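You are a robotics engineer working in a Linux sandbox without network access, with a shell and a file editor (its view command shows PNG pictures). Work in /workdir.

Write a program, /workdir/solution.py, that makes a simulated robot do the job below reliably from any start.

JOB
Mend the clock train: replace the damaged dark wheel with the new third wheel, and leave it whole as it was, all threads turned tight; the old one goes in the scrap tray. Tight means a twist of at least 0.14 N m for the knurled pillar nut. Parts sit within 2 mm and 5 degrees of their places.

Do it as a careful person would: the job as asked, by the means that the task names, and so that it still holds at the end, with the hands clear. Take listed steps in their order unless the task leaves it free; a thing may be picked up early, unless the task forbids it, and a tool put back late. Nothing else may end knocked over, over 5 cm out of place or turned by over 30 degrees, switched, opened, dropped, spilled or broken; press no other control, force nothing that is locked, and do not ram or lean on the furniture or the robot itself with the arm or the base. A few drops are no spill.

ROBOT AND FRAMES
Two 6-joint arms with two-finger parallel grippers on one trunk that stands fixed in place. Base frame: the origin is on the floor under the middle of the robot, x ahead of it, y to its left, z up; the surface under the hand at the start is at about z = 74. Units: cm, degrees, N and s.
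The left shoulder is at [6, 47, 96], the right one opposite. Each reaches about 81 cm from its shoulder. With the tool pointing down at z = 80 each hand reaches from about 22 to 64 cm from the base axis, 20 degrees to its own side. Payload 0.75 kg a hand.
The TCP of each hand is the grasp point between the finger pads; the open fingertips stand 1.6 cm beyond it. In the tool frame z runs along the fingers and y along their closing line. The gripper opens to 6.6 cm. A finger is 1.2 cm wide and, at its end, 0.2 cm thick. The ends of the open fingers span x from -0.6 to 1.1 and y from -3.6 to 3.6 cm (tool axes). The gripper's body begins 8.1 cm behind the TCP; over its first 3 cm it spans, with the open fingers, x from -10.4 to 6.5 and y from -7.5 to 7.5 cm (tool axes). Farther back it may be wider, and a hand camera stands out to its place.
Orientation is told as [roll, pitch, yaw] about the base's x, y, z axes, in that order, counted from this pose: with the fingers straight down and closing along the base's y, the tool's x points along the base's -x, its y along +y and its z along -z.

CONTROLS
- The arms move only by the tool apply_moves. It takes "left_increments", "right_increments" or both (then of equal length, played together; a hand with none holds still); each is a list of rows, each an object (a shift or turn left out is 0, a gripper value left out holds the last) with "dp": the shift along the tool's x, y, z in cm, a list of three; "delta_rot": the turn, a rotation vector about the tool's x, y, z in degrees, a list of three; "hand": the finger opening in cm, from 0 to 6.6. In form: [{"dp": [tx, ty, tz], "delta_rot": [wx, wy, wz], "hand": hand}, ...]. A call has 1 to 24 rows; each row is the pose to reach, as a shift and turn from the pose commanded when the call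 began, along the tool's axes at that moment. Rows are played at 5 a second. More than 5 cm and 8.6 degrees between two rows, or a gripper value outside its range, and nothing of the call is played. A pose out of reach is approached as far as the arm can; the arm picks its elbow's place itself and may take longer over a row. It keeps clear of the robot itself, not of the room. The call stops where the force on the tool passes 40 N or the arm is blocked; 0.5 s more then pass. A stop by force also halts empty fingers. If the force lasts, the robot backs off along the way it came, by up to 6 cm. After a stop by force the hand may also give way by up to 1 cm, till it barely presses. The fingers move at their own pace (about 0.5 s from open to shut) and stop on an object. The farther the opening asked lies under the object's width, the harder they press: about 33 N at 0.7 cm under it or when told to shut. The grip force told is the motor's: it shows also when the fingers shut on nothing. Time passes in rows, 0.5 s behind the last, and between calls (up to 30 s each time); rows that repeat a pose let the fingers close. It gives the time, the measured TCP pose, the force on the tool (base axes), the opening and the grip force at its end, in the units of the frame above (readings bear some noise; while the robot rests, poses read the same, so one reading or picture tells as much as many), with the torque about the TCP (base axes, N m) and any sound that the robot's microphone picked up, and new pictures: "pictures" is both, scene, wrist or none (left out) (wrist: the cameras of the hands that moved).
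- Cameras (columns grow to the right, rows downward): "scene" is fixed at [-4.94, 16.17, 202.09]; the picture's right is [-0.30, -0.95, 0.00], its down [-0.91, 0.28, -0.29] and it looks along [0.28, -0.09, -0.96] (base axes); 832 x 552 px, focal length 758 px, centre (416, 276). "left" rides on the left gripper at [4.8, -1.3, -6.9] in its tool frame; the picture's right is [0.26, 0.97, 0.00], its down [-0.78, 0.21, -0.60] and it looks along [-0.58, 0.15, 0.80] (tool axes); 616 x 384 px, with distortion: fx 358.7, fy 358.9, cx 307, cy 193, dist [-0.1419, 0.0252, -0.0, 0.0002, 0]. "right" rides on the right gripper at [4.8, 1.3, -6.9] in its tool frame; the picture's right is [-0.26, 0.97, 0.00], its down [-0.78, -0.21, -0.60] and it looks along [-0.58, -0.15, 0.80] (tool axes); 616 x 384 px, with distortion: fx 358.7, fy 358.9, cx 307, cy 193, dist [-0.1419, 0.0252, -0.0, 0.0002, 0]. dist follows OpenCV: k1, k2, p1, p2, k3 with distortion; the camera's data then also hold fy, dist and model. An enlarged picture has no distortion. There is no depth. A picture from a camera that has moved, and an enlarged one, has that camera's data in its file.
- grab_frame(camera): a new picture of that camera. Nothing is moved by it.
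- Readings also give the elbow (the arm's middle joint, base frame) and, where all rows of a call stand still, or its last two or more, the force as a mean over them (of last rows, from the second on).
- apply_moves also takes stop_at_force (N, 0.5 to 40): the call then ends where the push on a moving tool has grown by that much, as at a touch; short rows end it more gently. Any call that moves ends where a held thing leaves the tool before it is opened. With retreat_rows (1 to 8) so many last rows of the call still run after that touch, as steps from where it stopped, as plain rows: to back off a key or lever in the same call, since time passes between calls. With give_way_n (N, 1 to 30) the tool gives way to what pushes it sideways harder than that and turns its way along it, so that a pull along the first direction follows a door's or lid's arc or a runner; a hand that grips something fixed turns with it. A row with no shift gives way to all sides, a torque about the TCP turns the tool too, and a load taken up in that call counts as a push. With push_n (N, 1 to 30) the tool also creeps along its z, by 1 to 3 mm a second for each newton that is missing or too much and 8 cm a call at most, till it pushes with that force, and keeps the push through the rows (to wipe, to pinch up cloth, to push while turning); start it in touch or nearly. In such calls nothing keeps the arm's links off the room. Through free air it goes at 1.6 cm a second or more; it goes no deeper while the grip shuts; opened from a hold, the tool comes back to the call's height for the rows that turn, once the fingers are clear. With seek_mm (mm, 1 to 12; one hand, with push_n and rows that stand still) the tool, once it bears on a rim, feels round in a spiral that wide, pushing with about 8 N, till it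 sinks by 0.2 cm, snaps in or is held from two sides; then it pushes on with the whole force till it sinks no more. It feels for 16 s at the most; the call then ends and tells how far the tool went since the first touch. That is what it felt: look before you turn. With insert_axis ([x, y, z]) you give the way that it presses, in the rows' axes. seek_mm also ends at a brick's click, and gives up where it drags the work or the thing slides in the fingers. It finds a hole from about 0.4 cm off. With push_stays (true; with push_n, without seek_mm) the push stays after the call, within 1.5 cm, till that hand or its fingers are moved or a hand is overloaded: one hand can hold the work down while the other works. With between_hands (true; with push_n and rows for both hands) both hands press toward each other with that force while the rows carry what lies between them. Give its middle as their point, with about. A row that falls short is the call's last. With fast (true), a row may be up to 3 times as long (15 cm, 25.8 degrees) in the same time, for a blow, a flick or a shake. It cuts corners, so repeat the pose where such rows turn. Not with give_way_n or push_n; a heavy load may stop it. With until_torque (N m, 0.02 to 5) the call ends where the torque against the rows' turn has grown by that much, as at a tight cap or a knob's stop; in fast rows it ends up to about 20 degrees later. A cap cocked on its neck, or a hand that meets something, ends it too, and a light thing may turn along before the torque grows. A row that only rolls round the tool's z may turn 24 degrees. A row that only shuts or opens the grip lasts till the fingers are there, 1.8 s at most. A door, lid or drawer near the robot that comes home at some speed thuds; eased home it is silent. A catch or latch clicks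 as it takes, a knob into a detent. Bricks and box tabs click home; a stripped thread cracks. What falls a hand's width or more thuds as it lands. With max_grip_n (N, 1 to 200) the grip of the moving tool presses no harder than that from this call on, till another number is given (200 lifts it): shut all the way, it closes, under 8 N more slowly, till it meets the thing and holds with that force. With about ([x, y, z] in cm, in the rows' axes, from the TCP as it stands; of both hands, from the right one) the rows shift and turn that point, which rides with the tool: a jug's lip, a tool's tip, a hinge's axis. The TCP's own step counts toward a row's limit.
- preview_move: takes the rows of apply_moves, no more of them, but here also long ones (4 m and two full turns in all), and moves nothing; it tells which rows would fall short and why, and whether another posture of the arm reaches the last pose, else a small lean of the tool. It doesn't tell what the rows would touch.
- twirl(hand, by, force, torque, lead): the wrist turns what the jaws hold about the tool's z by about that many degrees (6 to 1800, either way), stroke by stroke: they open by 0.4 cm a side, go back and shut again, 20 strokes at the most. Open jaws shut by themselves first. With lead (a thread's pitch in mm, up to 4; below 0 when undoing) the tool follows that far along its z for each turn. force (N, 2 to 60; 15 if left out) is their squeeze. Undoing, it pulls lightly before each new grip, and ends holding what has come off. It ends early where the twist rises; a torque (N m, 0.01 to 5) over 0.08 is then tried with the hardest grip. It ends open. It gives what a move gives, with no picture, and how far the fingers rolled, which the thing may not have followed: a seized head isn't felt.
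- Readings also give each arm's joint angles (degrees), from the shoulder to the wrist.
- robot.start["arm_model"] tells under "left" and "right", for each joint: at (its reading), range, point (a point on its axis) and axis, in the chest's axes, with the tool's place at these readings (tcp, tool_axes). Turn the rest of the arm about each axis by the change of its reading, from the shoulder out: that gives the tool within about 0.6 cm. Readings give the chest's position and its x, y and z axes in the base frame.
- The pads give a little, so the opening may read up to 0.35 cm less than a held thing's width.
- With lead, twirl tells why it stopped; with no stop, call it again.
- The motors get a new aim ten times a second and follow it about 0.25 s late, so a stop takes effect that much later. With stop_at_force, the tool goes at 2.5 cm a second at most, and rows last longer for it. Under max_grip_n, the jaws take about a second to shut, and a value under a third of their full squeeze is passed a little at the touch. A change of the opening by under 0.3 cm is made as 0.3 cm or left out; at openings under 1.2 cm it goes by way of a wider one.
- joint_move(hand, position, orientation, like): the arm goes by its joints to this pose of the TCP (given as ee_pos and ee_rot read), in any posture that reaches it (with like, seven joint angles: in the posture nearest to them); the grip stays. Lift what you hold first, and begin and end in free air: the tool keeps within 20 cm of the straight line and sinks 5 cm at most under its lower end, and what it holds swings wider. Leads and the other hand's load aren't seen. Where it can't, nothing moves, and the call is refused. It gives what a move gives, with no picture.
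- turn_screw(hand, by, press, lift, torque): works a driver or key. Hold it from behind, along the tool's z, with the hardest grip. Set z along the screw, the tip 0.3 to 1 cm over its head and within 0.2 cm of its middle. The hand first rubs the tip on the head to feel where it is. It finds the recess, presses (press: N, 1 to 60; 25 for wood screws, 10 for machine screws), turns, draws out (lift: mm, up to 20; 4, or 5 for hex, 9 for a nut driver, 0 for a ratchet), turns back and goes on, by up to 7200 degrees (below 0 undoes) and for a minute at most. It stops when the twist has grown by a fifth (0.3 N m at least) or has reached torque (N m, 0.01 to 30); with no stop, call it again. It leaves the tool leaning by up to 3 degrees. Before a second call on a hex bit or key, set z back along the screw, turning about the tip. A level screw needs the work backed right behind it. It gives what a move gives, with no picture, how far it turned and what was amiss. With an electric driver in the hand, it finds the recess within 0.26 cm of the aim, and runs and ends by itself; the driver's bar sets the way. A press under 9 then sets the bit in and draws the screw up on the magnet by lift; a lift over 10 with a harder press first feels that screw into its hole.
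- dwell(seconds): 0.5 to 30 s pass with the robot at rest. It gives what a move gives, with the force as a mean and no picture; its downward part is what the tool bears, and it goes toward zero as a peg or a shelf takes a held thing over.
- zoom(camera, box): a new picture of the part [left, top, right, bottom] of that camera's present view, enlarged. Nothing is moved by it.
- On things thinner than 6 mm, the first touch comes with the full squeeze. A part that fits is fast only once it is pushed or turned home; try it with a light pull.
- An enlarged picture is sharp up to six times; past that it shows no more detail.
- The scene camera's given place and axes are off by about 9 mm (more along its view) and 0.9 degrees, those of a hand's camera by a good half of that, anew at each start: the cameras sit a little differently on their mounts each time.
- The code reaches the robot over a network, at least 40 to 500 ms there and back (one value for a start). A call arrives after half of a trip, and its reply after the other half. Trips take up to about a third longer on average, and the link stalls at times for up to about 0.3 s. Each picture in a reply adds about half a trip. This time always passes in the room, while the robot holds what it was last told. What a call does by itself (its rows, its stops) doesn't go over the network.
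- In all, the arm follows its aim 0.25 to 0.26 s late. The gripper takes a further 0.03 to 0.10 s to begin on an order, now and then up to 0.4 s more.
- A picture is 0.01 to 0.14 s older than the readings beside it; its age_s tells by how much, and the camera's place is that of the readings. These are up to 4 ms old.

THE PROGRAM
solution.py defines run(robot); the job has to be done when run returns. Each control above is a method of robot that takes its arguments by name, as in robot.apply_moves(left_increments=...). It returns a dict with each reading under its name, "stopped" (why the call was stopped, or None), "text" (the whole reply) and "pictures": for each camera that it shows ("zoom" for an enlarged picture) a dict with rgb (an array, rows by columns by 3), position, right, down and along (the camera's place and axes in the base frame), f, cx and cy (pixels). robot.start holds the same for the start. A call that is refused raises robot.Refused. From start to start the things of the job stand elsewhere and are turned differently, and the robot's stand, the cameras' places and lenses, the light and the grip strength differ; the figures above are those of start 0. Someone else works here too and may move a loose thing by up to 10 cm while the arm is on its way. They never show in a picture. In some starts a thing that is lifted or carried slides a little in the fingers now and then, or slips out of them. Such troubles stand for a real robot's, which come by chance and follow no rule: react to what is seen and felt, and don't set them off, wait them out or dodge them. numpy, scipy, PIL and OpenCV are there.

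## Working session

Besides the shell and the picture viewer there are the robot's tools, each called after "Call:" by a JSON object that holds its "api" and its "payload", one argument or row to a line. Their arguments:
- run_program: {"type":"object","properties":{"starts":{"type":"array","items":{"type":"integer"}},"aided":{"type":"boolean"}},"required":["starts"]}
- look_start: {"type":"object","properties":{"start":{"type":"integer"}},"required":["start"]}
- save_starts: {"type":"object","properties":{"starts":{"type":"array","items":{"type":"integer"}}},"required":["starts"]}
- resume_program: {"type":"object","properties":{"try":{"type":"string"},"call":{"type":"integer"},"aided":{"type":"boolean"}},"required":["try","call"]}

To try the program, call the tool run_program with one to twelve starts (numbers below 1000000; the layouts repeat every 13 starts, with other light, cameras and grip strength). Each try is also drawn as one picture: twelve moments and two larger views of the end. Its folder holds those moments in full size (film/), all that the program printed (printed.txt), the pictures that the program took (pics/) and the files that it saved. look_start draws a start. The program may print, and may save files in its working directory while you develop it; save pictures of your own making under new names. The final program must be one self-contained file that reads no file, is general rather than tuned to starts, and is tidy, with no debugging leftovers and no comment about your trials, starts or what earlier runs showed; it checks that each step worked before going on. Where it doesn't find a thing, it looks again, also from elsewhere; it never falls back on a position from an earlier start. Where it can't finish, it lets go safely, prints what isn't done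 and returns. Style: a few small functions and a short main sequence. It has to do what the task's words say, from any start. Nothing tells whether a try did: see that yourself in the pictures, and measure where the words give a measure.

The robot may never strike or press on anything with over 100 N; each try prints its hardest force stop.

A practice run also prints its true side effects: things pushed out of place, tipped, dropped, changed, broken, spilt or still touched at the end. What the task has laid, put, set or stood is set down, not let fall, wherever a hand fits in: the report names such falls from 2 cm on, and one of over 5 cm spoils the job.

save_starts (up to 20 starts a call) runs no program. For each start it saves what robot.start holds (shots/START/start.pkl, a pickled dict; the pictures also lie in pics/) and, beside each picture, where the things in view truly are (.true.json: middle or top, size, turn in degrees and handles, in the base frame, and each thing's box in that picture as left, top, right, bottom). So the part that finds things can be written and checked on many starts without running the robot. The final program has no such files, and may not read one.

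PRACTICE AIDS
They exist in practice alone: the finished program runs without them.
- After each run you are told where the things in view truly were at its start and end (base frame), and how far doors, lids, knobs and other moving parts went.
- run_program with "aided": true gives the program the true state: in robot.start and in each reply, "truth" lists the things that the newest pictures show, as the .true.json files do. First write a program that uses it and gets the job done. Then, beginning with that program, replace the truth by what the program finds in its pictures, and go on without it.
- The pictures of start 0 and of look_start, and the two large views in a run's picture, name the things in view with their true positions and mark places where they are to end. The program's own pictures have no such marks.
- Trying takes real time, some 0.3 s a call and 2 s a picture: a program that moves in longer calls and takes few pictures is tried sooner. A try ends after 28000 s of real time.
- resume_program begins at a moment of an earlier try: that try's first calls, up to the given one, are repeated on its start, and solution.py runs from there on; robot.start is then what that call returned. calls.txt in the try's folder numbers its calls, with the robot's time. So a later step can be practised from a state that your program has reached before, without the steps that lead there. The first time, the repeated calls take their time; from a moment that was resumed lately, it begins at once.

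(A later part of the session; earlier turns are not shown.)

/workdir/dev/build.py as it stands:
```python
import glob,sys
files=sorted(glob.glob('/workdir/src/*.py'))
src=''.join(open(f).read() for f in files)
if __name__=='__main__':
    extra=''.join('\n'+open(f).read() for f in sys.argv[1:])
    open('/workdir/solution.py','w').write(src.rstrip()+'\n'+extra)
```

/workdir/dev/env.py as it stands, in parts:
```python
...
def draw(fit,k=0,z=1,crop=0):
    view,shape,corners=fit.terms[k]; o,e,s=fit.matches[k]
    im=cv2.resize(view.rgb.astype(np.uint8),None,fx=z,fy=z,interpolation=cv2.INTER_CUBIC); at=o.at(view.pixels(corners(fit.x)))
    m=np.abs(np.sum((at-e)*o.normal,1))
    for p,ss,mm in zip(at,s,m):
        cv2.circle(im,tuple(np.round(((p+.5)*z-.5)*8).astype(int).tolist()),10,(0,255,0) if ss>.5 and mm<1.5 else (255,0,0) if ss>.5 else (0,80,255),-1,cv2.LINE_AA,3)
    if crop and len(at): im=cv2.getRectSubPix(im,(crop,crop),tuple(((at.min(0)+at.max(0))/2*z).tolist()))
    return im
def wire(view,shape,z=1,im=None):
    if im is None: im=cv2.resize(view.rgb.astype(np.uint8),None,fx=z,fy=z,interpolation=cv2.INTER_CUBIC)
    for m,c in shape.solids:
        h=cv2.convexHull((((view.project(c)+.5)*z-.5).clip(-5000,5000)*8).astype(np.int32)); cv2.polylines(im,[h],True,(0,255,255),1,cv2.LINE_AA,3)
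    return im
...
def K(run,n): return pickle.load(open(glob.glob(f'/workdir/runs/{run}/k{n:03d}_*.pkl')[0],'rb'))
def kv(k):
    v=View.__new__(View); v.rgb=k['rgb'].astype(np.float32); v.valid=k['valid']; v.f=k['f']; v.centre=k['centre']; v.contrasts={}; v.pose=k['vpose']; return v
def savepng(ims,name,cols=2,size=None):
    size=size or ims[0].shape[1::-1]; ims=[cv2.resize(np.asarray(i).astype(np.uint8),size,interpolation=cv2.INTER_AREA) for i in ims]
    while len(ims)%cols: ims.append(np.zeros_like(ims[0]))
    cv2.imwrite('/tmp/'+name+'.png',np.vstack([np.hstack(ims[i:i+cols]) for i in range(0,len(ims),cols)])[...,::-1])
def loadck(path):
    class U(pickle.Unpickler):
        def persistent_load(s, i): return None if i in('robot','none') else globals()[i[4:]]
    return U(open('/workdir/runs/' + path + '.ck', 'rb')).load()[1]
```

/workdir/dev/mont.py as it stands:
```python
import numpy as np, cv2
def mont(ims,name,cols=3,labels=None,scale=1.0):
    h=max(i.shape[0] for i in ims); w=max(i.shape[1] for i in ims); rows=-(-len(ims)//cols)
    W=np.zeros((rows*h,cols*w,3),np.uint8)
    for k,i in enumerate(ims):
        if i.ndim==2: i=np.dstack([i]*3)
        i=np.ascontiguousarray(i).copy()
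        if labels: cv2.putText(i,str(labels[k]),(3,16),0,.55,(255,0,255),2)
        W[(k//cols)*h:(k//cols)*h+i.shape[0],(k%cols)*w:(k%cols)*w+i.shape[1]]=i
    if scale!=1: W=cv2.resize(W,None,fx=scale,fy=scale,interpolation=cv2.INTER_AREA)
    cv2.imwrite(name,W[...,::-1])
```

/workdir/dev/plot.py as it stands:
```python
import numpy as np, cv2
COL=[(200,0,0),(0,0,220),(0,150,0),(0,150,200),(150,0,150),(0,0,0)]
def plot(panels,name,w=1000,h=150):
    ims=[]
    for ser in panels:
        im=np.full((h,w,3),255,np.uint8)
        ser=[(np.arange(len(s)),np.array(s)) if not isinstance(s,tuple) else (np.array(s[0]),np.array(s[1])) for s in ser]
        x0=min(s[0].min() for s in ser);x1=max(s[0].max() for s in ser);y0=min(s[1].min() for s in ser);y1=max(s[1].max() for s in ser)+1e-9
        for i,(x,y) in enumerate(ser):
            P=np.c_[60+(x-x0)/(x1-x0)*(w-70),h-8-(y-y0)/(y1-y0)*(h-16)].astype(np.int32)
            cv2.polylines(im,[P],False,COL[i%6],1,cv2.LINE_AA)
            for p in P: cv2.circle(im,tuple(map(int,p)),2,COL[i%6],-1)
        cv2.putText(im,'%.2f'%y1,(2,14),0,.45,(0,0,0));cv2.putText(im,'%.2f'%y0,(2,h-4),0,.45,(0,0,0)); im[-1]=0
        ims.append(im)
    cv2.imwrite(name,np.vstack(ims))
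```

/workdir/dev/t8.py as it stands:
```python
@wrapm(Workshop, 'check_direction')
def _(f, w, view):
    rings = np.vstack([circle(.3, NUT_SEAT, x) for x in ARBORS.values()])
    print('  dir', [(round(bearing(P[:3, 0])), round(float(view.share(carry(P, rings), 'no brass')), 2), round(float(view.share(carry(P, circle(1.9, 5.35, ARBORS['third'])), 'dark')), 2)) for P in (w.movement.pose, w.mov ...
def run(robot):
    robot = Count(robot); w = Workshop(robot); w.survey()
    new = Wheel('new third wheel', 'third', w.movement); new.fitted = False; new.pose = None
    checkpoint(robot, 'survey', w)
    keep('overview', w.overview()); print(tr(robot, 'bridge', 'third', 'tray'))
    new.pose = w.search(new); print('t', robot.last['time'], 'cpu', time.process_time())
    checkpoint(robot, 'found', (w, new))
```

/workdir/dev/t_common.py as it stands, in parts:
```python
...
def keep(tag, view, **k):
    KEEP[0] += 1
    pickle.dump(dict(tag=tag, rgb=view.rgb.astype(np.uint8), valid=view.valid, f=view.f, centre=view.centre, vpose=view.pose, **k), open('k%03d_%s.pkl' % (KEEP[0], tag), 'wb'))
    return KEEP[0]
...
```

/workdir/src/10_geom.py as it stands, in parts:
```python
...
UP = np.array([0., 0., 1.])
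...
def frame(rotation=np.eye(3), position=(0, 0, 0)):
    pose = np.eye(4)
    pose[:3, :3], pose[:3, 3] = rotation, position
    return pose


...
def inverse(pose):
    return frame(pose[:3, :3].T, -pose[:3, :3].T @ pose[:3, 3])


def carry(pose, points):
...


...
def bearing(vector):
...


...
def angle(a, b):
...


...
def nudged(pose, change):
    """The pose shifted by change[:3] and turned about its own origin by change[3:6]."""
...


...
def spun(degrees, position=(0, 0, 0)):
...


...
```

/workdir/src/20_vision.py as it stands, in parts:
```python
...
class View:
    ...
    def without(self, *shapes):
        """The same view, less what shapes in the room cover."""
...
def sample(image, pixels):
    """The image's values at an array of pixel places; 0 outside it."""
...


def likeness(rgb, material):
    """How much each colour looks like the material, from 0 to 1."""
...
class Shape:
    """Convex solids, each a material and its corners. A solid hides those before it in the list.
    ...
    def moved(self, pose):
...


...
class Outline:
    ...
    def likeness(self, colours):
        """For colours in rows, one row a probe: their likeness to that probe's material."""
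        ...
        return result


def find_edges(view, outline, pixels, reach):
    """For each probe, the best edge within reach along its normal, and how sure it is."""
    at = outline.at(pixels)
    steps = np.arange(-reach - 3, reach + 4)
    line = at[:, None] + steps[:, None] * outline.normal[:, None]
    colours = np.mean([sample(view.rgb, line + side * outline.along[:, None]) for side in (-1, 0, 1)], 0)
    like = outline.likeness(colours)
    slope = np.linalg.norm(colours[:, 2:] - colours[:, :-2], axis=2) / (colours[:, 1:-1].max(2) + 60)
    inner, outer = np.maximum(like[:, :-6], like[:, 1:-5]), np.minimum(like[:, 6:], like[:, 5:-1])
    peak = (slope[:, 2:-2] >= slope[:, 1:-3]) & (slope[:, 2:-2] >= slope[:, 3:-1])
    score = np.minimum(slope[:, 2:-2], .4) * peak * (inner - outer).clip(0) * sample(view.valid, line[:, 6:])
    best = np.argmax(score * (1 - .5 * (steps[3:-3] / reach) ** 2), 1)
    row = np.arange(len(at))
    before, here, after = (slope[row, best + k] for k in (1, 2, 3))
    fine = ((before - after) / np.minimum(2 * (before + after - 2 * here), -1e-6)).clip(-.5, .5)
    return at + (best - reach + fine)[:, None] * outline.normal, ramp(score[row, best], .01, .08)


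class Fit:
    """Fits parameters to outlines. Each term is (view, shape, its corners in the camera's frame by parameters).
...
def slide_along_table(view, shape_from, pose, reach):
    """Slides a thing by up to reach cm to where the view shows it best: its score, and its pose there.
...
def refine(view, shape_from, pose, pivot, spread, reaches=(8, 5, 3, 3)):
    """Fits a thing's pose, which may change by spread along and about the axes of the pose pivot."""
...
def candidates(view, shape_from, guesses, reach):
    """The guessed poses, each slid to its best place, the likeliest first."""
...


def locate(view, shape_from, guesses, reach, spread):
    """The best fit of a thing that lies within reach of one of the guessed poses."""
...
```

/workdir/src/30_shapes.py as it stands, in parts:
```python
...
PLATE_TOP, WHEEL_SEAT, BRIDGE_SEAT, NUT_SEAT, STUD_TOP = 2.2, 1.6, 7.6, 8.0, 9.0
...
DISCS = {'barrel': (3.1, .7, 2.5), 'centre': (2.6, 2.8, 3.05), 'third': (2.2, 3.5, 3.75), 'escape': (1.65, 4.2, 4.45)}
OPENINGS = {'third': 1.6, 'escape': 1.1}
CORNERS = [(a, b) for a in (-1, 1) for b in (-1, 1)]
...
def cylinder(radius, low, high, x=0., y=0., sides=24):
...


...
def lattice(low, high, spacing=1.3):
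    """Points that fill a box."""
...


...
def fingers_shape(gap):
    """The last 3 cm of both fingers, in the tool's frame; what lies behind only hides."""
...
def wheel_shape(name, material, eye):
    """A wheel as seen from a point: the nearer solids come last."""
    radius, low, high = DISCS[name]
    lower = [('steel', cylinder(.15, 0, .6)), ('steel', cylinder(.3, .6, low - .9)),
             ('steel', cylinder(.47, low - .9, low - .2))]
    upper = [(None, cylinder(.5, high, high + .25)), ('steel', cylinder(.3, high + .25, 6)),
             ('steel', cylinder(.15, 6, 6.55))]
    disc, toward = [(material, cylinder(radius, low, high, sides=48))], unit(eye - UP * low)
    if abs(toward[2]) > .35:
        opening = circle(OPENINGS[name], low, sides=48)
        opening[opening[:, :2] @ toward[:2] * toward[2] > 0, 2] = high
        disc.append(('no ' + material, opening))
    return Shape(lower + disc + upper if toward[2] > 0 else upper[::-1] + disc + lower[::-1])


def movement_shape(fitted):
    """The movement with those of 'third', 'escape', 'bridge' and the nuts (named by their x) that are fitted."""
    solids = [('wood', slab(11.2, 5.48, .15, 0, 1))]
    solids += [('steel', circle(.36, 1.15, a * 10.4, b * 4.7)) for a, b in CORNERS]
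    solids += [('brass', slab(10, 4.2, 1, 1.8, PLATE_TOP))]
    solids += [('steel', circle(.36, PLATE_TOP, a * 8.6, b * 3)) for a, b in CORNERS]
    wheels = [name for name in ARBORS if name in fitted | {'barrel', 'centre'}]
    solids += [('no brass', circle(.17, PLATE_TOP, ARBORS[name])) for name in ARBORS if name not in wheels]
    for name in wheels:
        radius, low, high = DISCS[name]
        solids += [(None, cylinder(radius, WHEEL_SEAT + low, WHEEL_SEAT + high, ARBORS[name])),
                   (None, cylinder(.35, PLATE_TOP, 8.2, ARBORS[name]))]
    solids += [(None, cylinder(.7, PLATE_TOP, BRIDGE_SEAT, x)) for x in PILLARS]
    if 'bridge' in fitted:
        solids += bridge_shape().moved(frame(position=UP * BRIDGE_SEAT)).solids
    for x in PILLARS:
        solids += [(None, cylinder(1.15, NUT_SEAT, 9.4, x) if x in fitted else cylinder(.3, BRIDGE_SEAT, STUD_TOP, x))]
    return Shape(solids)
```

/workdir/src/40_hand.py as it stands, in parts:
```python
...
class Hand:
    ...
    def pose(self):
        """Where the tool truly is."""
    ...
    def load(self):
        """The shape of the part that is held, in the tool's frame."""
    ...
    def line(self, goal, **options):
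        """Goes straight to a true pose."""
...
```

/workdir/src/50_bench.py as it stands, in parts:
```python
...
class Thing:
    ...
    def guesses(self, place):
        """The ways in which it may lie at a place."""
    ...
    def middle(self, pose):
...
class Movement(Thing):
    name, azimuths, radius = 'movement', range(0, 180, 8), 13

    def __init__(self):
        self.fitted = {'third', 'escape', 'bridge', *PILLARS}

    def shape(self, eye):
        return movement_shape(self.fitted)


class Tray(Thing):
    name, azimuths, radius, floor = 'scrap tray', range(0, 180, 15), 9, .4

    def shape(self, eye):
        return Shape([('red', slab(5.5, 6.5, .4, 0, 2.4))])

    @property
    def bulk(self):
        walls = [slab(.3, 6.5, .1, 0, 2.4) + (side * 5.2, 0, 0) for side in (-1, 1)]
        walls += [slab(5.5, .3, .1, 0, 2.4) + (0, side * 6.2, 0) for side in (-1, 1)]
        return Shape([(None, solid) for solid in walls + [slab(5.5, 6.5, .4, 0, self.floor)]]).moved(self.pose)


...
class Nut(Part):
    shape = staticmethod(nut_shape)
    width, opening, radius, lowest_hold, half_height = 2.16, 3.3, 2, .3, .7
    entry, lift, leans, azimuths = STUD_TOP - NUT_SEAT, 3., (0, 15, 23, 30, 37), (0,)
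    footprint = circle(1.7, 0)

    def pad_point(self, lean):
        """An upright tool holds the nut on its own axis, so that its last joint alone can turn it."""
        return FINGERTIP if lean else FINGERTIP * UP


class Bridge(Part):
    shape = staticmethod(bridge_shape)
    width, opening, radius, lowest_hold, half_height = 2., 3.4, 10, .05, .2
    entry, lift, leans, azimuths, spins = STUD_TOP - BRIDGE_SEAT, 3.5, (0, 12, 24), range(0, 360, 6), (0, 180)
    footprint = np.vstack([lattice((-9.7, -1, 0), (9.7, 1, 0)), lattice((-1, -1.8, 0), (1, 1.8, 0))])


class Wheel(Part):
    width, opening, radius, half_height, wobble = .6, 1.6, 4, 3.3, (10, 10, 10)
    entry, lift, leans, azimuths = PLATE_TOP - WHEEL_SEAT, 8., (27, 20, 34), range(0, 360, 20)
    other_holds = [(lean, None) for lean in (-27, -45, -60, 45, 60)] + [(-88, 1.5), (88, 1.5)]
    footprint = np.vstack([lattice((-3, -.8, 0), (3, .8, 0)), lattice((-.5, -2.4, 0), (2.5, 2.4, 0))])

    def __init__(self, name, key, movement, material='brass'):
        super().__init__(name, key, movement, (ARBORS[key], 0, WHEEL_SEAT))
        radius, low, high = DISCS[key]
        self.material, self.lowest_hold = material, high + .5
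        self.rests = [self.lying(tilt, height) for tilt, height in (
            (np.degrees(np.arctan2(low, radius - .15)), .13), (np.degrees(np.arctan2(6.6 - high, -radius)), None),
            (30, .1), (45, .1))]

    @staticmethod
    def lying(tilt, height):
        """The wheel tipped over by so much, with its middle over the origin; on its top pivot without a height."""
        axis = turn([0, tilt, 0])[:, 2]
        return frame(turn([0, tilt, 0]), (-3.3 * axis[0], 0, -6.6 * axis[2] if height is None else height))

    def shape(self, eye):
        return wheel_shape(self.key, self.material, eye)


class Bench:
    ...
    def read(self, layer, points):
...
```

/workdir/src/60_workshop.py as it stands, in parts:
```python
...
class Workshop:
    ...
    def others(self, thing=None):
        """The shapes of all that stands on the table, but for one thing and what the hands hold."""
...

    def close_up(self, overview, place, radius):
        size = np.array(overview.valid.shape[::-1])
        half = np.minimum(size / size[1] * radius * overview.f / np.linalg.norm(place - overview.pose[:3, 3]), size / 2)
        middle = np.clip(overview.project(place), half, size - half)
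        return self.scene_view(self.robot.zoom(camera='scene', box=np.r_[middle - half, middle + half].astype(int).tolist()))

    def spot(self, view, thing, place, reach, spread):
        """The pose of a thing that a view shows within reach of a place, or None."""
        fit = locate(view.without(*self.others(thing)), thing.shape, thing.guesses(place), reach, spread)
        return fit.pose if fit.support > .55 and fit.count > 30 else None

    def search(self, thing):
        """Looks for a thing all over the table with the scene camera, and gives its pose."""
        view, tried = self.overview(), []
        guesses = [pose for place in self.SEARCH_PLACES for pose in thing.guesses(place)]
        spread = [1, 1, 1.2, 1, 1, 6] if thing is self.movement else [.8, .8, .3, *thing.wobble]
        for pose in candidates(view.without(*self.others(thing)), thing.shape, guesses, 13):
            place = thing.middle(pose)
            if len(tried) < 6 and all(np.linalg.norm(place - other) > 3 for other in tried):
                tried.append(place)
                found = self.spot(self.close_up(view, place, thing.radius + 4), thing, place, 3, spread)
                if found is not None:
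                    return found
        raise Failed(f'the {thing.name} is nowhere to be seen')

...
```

View /tmp/a.png

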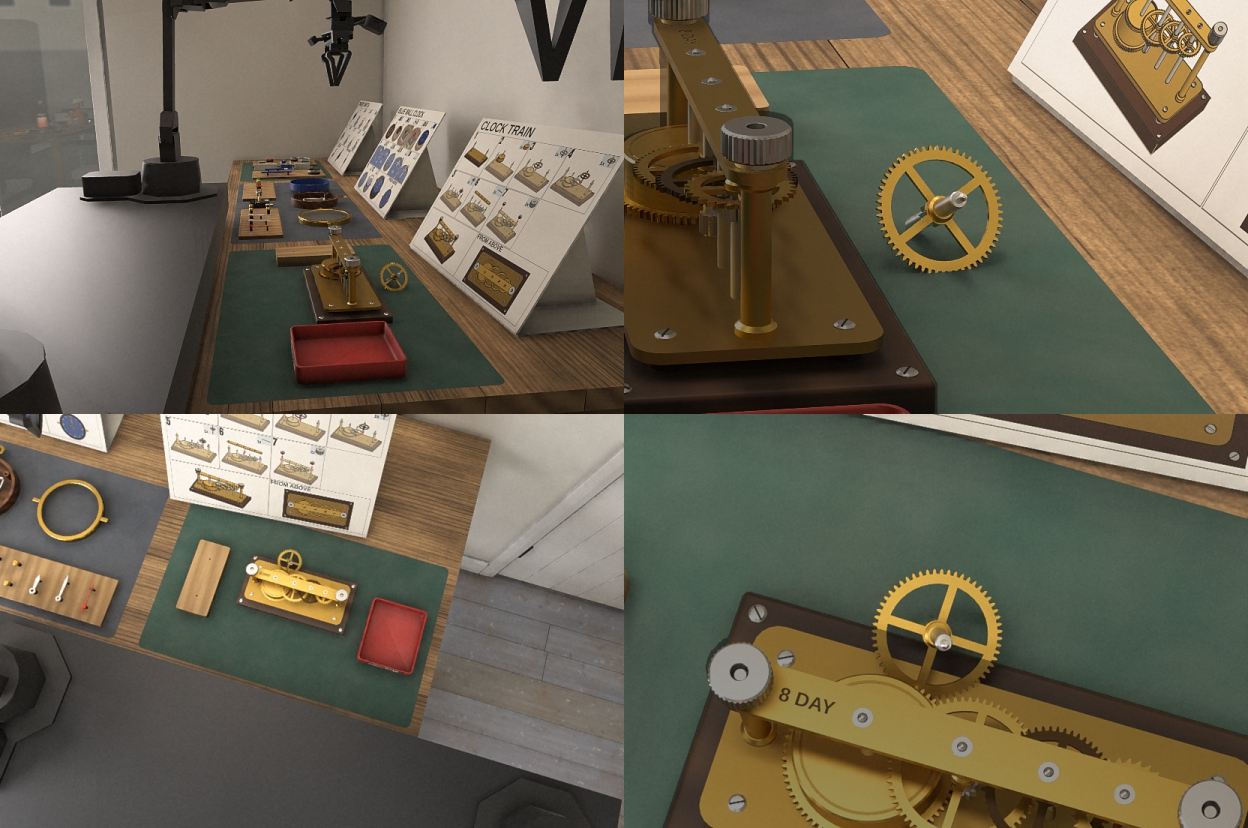

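```bash
cd /workdir; python3 - <<'E'
p='/workdir/src/20_vision.py'; s=open(p).read()
s=s.replace('''    """For each probe, the best edge within reach along its normal, and how sure it is."""''','''    """For each probe, the best edge within reach along its normal, and how sure it is.

    Colours are averaged along the edge in favour of the material, so that a row of teeth reads as its tips.
    """''')
s=s.replace('''    colours = np.mean([sample(view.rgb, line + side * outline.along[:, None]) for side in (-1, 0, 1)], 0)
''','''    strip = sample(view.rgb, line[:, :, None] + np.arange(-4.5, 5, 1.5)[:, None] * outline.along[:, None, None])
    weights = (outline.likeness(strip) ** 2 + .03) * [.2, .3, .6, 1, .6, .3, .2]
    colours = np.sum(strip * weights[..., None], 2) / weights.sum(2)[..., None]
''')
open(p,'w').write(s)
E
cat > /tmp/a.py <<'E'
exec(open('/workdir/dev/env.py').read())
ims=[]
for r,n,pl in (('014_start6',6,None),('014_start11',8,None),('014_start2',6,None)):
    w=loadck(r+'/survey'); th=Wheel('n','third',w.movement)
    k=K(r,n); v=kv(k)
    sc=18/ (v.f/np.linalg.norm(v.pose[:3,3]-k['place'])); print(sc)
    v.rgb=cv2.resize(v.rgb,None,fx=sc,fy=sc,interpolation=cv2.INTER_AREA); v.valid=np.ones(v.rgb.shape[:2],np.uint8); v.f*=sc; v.centre=(v.centre+.5)*sc-.5
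    o=[Shape(s) for s in k['others']]; o[0]=Shape(o[0].solids[5:])
    t=time.time(); f=locate(v.without(*o),th.shape,th.guesses(k['place']),3,[.8,.8,.3,10,10,10]); print(r,f.support,f.count,th.middle(f.pose),bearing(f.pose[:3,2]),angle(f.pose[:3,2],UP),time.time()-t)
    ims.append(draw(f,z=3,crop=420))
for r in ('014_start6','014_start11','014_start2'):
  for n in (3,4):
    k=K(r,n); v=kv(k).without(fingers_shape(k['gap']).moved(k['pose'])); sh=Shape(k['solids']); t=time.time()
    f=Fit([(v,sh,lambda x: carry(inverse(nudged(k['pose'],x)@k['mount']),sh.points))],[.3,.3,.3,1,1,1],reaches=(8,5,3,3)); print(f.x,round(f.support,2),round(f.count),round(time.time()-t,2))
savepng(ims,'a',3)
E
python3 /tmp/a.py
```

```text
0.5226464457750862
014_start6 0.42850043192223225 56.56205701373466 [46.59  6.36 75.74] -52.37314439874056 57.90786276202279 0.2358839511871338
0.5209652078194216
014_start11 0.4471423992299816 49.18566391529798 [46.87  8.04 76.03] 28.79551142368299 123.09504153244502 0.23280000686645508
0.5235180437883182
014_start2 0.7102500653775261 95.1735087605885 [51.4  16.78 76.48] 57.000218184134866 58.80730287580133 0.24269866943359375
[ 0.06 -0.    0.02  0.01  0.16  0.01] 0.7 397 0.05
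[ 0.   -0.    0.01 -0.01  0.   -0.  ] 0.78 408 0.05
[ 0.01 -0.03  0.02  0.07  0.03  0.03] 0.63 355 0.05
[ 0.01  0.02  0.01 -0.05  0.03 -0.03] 0.79 296 0.04
[ 0.03  0.02  0.02 -0.03  0.1  -0.06] 0.78 396 0.05
[ 0.01 -0.01  0.01  0.01  0.02  0.  ] 0.8 462 0.05
```

View /tmp/a.png

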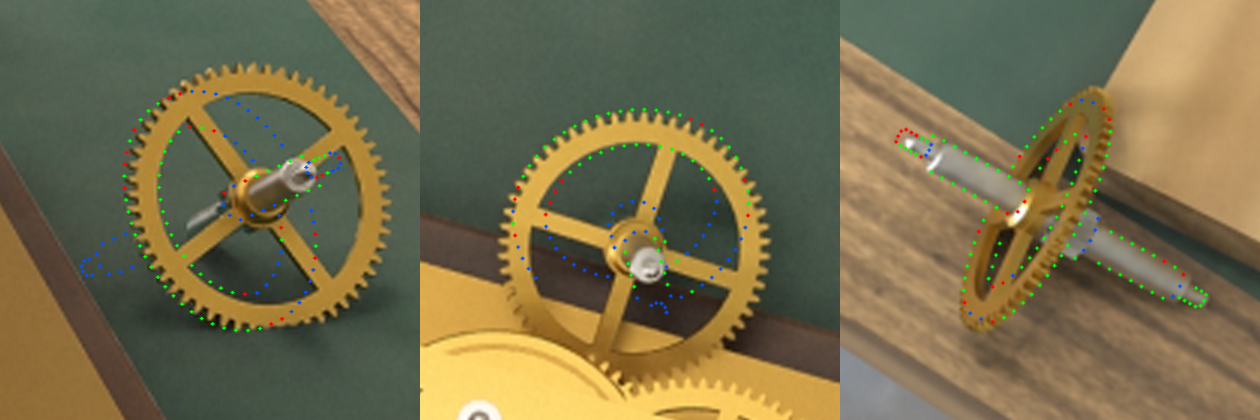

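```bash
cd /workdir; cat > /tmp/a.py <<'E'
exec(open('/workdir/dev/env.py').read())
ims=[]
for r,n,pl in (('014_start6',6,None),('014_start11',8,None)):
    w=loadck(r+'/survey'); th=Wheel('n','third',w.movement)
    k=K(r,n); v=kv(k)
    sc=18/ (v.f/np.linalg.norm(v.pose[:3,3]-k['place']))
    v.rgb=cv2.resize(v.rgb,None,fx=sc,fy=sc,interpolation=cv2.INTER_AREA); v.valid=np.ones(v.rgb.shape[:2],np.uint8); v.f*=sc; v.centre=(v.centre+.5)*sc-.5
    o=[Shape(s) for s in k['others']]; o[0]=Shape(o[0].solids[5:]); u=v.without(*o)
    sl=sorted([slide_along_table(u,th.shape,p,3) for p in th.guesses(k['place'])],key=lambda e:-e[0])
    for sc_,p in sl[:9]:
        f=refine(u,th.shape,p,frame(position=th.middle(p)),[.8,.8,.3,10,10,10],(12,8,5,3,3))
        print(round(sc_,2),round(bearing(p[:3,2])),round(angle(p[:3,2],UP)),th.middle(p),'->',round(bearing(f.pose[:3,2])),round(angle(f.pose[:3,2],UP)),th.middle(f.pose),round(f.support,2),round(f.count))
    p=sl[0][1]; im=wire(v,th.shape(carry(inverse(p),v.pose[:3,3])).moved(p),2); ims+=[im*(.6+.4*cv2.resize(u.valid,im.shape[1::-1])[...,None]), cv2.resize(np.dstack([likeness(v.rgb,'brass'),likeness(v.rgb,'steel'),0*v.valid])*255,im.shape[1::-1])]
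savepng(ims,'a',2,(660,438))
E
python3 /tmp/a.py
```

```text
0.32 -100 60 [47.62  6.78 75.8 ] -> -108 61 [47.63  6.17 75.77] 0.38 52
0.24 -40 60 [46.27  6.05 75.8 ] -> -42 54 [46.3   5.87 75.7 ] 0.41 52
0.24 140 128 [46.75  5.98 76.02] -> 136 128 [46.82  5.78 75.94] 0.38 53
0.23 -60 60 [46.71  6.45 75.8 ] -> -54 57 [46.63  6.36 75.71] 0.4 54
0.23 -40 45 [47.94  6.73 76.43] -> -45 47 [48.03  6.63 76.39] 0.37 49
0.23 -160 45 [47.14  6.86 76.43] -> -162 49 [47.19  6.99 76.38] 0.28 37
0.22 -120 60 [47.62  6.78 75.8 ] -> -109 61 [47.62  6.15 75.77] 0.4 55
0.22 -80 60 [47.3   6.83 75.8 ] -> -101 69 [47.46  6.95 76.05] 0.43 60
0.22 -120 30 [46.49  1.86 76.96] -> -110 51 [46.49  2.28 77.32] 0.39 55
0.31 -160 30 [46.37  7.56 76.96] -> -157 29 [46.45  7.66 77.01] 0.42 46
0.25 -140 45 [46.85  8.4  76.43] -> -145 40 [46.72  8.21 76.43] 0.41 44
0.25 -140 30 [46.23  8.03 76.96] -> -153 32 [46.48  7.89 77.01] 0.42 46
0.24 20 128 [46.83  7.87 76.02] -> 27 123 [46.88  8.02 76.04] 0.44 48
0.23 -160 45 [46.99  7.92 76.43] -> -157 38 [46.79  7.88 76.44] 0.4 45
0.22 80 45 [46.59  8.66 76.43] -> 82 44 [46.52  8.64 76.42] 0.35 42
0.22 -20 30 [46.71  7.66 76.96] -> -17 31 [46.78  7.7  76.96] 0.36 42
0.22 -140 60 [47.19  8.5  75.8 ] -> -142 60 [47.23  8.56 75.81] 0.42 49
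0.22 180 60 [47.43  7.7  75.8 ] -> -179 68 [47.7   7.83 75.8 ] 0.37 45
```

View /tmp/a.png

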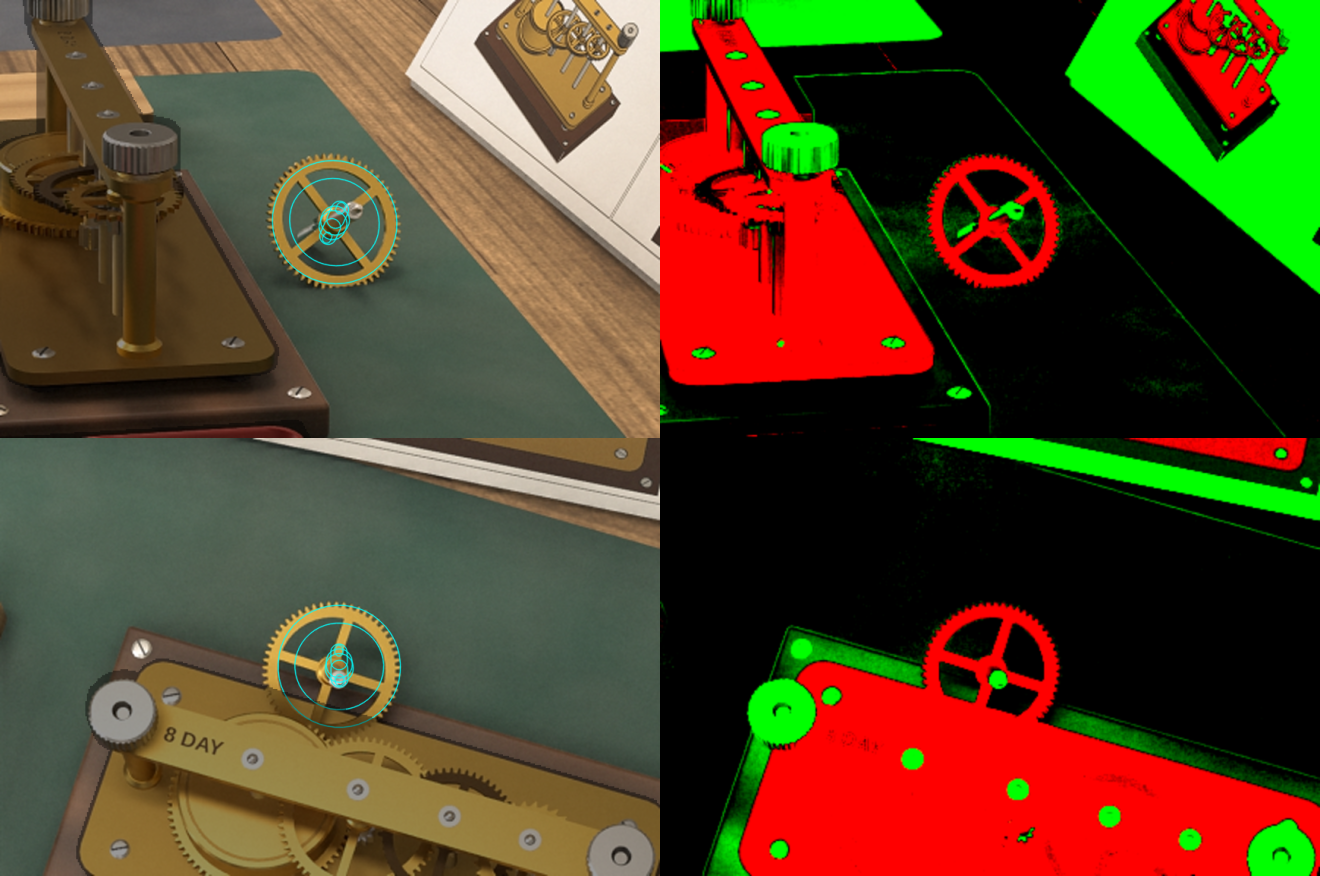

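```bash
cd /workdir; cat > /tmp/a.py <<'E'
exec(open('/workdir/dev/env.py').read())
ims=[]
for r,n,az,ti in (('014_start6',6,-80,60),('014_start11',8,-160,30),('014_start2',6,57,60)):
    w=loadck(r+'/survey'); th=Wheel('n','third',w.movement)
    k=K(r,n); v=kv(k)
    sc=24/ (v.f/np.linalg.norm(v.pose[:3,3]-k['place']))
    v.rgb=cv2.resize(v.rgb,None,fx=sc,fy=sc,interpolation=cv2.INTER_AREA); v.valid=np.ones(v.rgb.shape[:2],np.uint8); v.f*=sc; v.centre=(v.centre+.5)*sc-.5
    o=[Shape(s) for s in k['others']]; o[0]=Shape(o[0].solids[5:]); u=v.without(*o)
    _,p=slide_along_table(u,th.shape,spun(az,(*k['place'][:2],74))@Wheel.lying(ti,.13),3)
    sh=th.shape(carry(inverse(p),v.pose[:3,3])); piv=frame(position=th.middle(p))
    def corners(x):
        pts=[]
        for m,c in sh.solids:
            c=c.copy()
            if m=='brass': c[:,:2]*=(2.2+x[6])/2.2
            if m=='no brass': c[:,:2]*=(1.6+x[7])/1.6
            pts.append(c)
        return carry(inverse(v.pose)@piv@nudged(np.eye(4),x)@inverse(piv)@p,np.vstack(pts))
    f=Fit([(u,sh,corners)],[.5,.5,.2,6,6,6,.2,.2],reaches=(8,8,5,3,3)); print(f.x,f.support,f.count)
    ims.append(draw(f,z=3,crop=460))
savepng(ims,'a',3)
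ks=pickle.load(open('runs/010_start5/keep.pkl','rb')); print([(i,k['tag']) for i,k in enumerate(ks)])
E
python3 /tmp/a.py
```

```text
[ 0.24 -0.04  0.03  0.94 -1.89 -4.11  0.22  0.34] 0.8578680203045685 169.0
[-0.26  0.24  0.01  4.4   2.24  2.27  0.27  0.33] 0.8785714285714286 123.0
[ 0.03  0.1   0.03 -1.13  0.71 -0.66  0.24  0.  ] 0.8242493297449475 121.98890080225222
[(0, 'look'), (1, 'look'), (2, 'gripped'), (3, 'bridge_up'), (4, 'down'), (5, 'down'), (6, 'down'), (7, 'down'), (8, 'bridge_up2'), (9, 'bridge_up3'), (10, 'bridge_low'), (11, 'bridge_parked'), (12, 'bridge_parked2'), (13, 'look'), (14, 'look'), (15, 'e_gripped'), (16, 'e_up'), (17, 'down'), (18, 'down'), (19, 'down'), (20, 'down'), (21, 'e_up2')]
```

View /tmp/a.png

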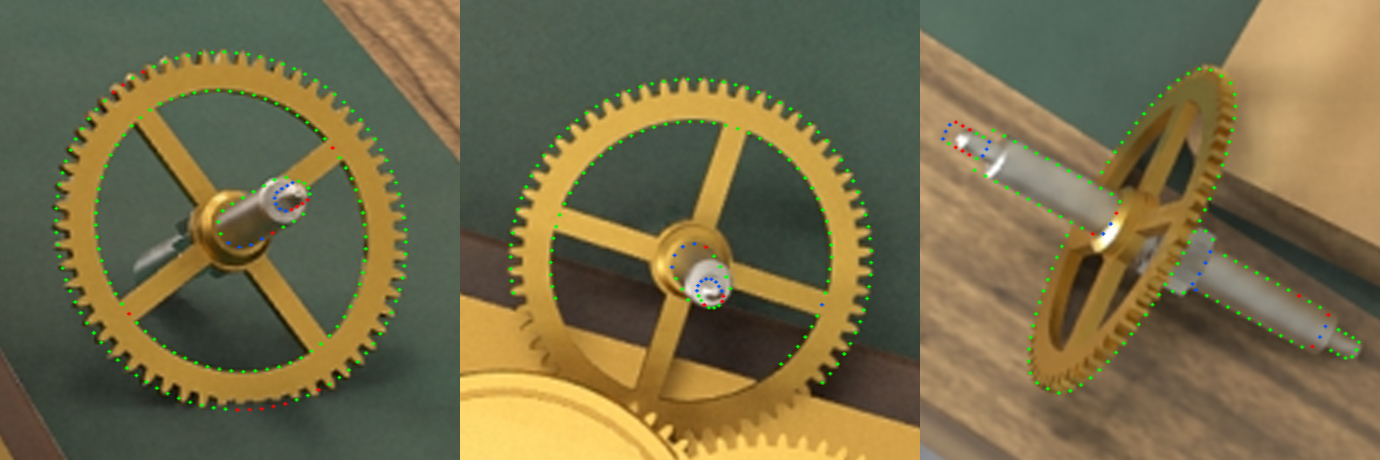

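```bash
cd /workdir; python3 - <<'E'
p='/workdir/src/30_shapes.py'; s=open(p).read()
s=s.replace("OPENINGS = {'third': 1.6, 'escape': 1.1}","TEETH, OPENINGS = .24, {'third': 1.93, 'escape': 1.3}")
s=s.replace("cylinder(.15, 6, 6.55)","cylinder(.15, 6, 6.4)")
s=s.replace("[(material, cylinder(radius, low, high, sides=48))]","[(material, cylinder(radius + TEETH, low, high, sides=48))]")
s=s.replace("solids += [(None, cylinder(radius, WHEEL_SEAT + low","solids += [(None, cylinder(radius + TEETH, WHEEL_SEAT + low")
open(p,'w').write(s)
p='/workdir/src/50_bench.py'; s=open(p).read()
s=s.replace("name, azimuths, radius = 'movement', range(0, 180, 8), 13","name, azimuths = 'movement', range(0, 180, 8)")
s=s.replace("name, azimuths, radius, floor = 'scrap tray', range(0, 180, 15), 9, .4","name, azimuths, floor = 'scrap tray', range(0, 180, 15), .4")
s=s.replace("width, opening, radius, lowest_hold, half_height = 2.16, 3.3, 2, .3, .7","width, opening, lowest_hold, half_height = 2.16, 3.3, .3, .7")
s=s.replace("width, opening, radius, lowest_hold, half_height = 2., 3.4, 10, .05, .2","width, opening, lowest_hold, half_height = 2., 3.4, .05, .2")
s=s.replace("width, opening, radius, half_height, wobble = .6, 1.6, 4, 3.3, (10, 10, 10)","width, opening, half_height, wobble = .6, 1.6, 3.3, (10, 10, 10)")
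s=s.replace("lattice((-.5, -2.4, 0), (2.5, 2.4, 0))","lattice((-1, -2.5, 0), (1.8, 2.5, 0))")
open(p,'w').write(s)
p='/workdir/src/60_workshop.py'; s=open(p).read()
s=s.replace("def close_up(self, overview, place, radius):","def close_up(self, overview, place, radius=14):")
s=s.replace("self.close_up(view, place, thing.radius + 4)","self.close_up(view, place)")
s=s.replace('''    def spot(self, view, thing, place, reach, spread):''','''    def masked(self, view, thing):
        """A view less the things that could be taken for the given one."""
        return view.without(*(Shape([solid for solid in shape.solids if solid[0] != 'wood']) for shape in self.others(thing)))

    def spot(self, view, thing, place, reach, spread):''')
s=s.replace("locate(view.without(*self.others(thing)), thing.shape","locate(self.masked(view, thing), thing.shape")
s=s.replace("candidates(view.without(*self.others(thing)), thing.shape","candidates(self.masked(view, thing), thing.shape")
open(p,'w').write(s)
E
python3 dev/build.py dev/t_common.py dev/t8.py
```

```text
(no output)
```

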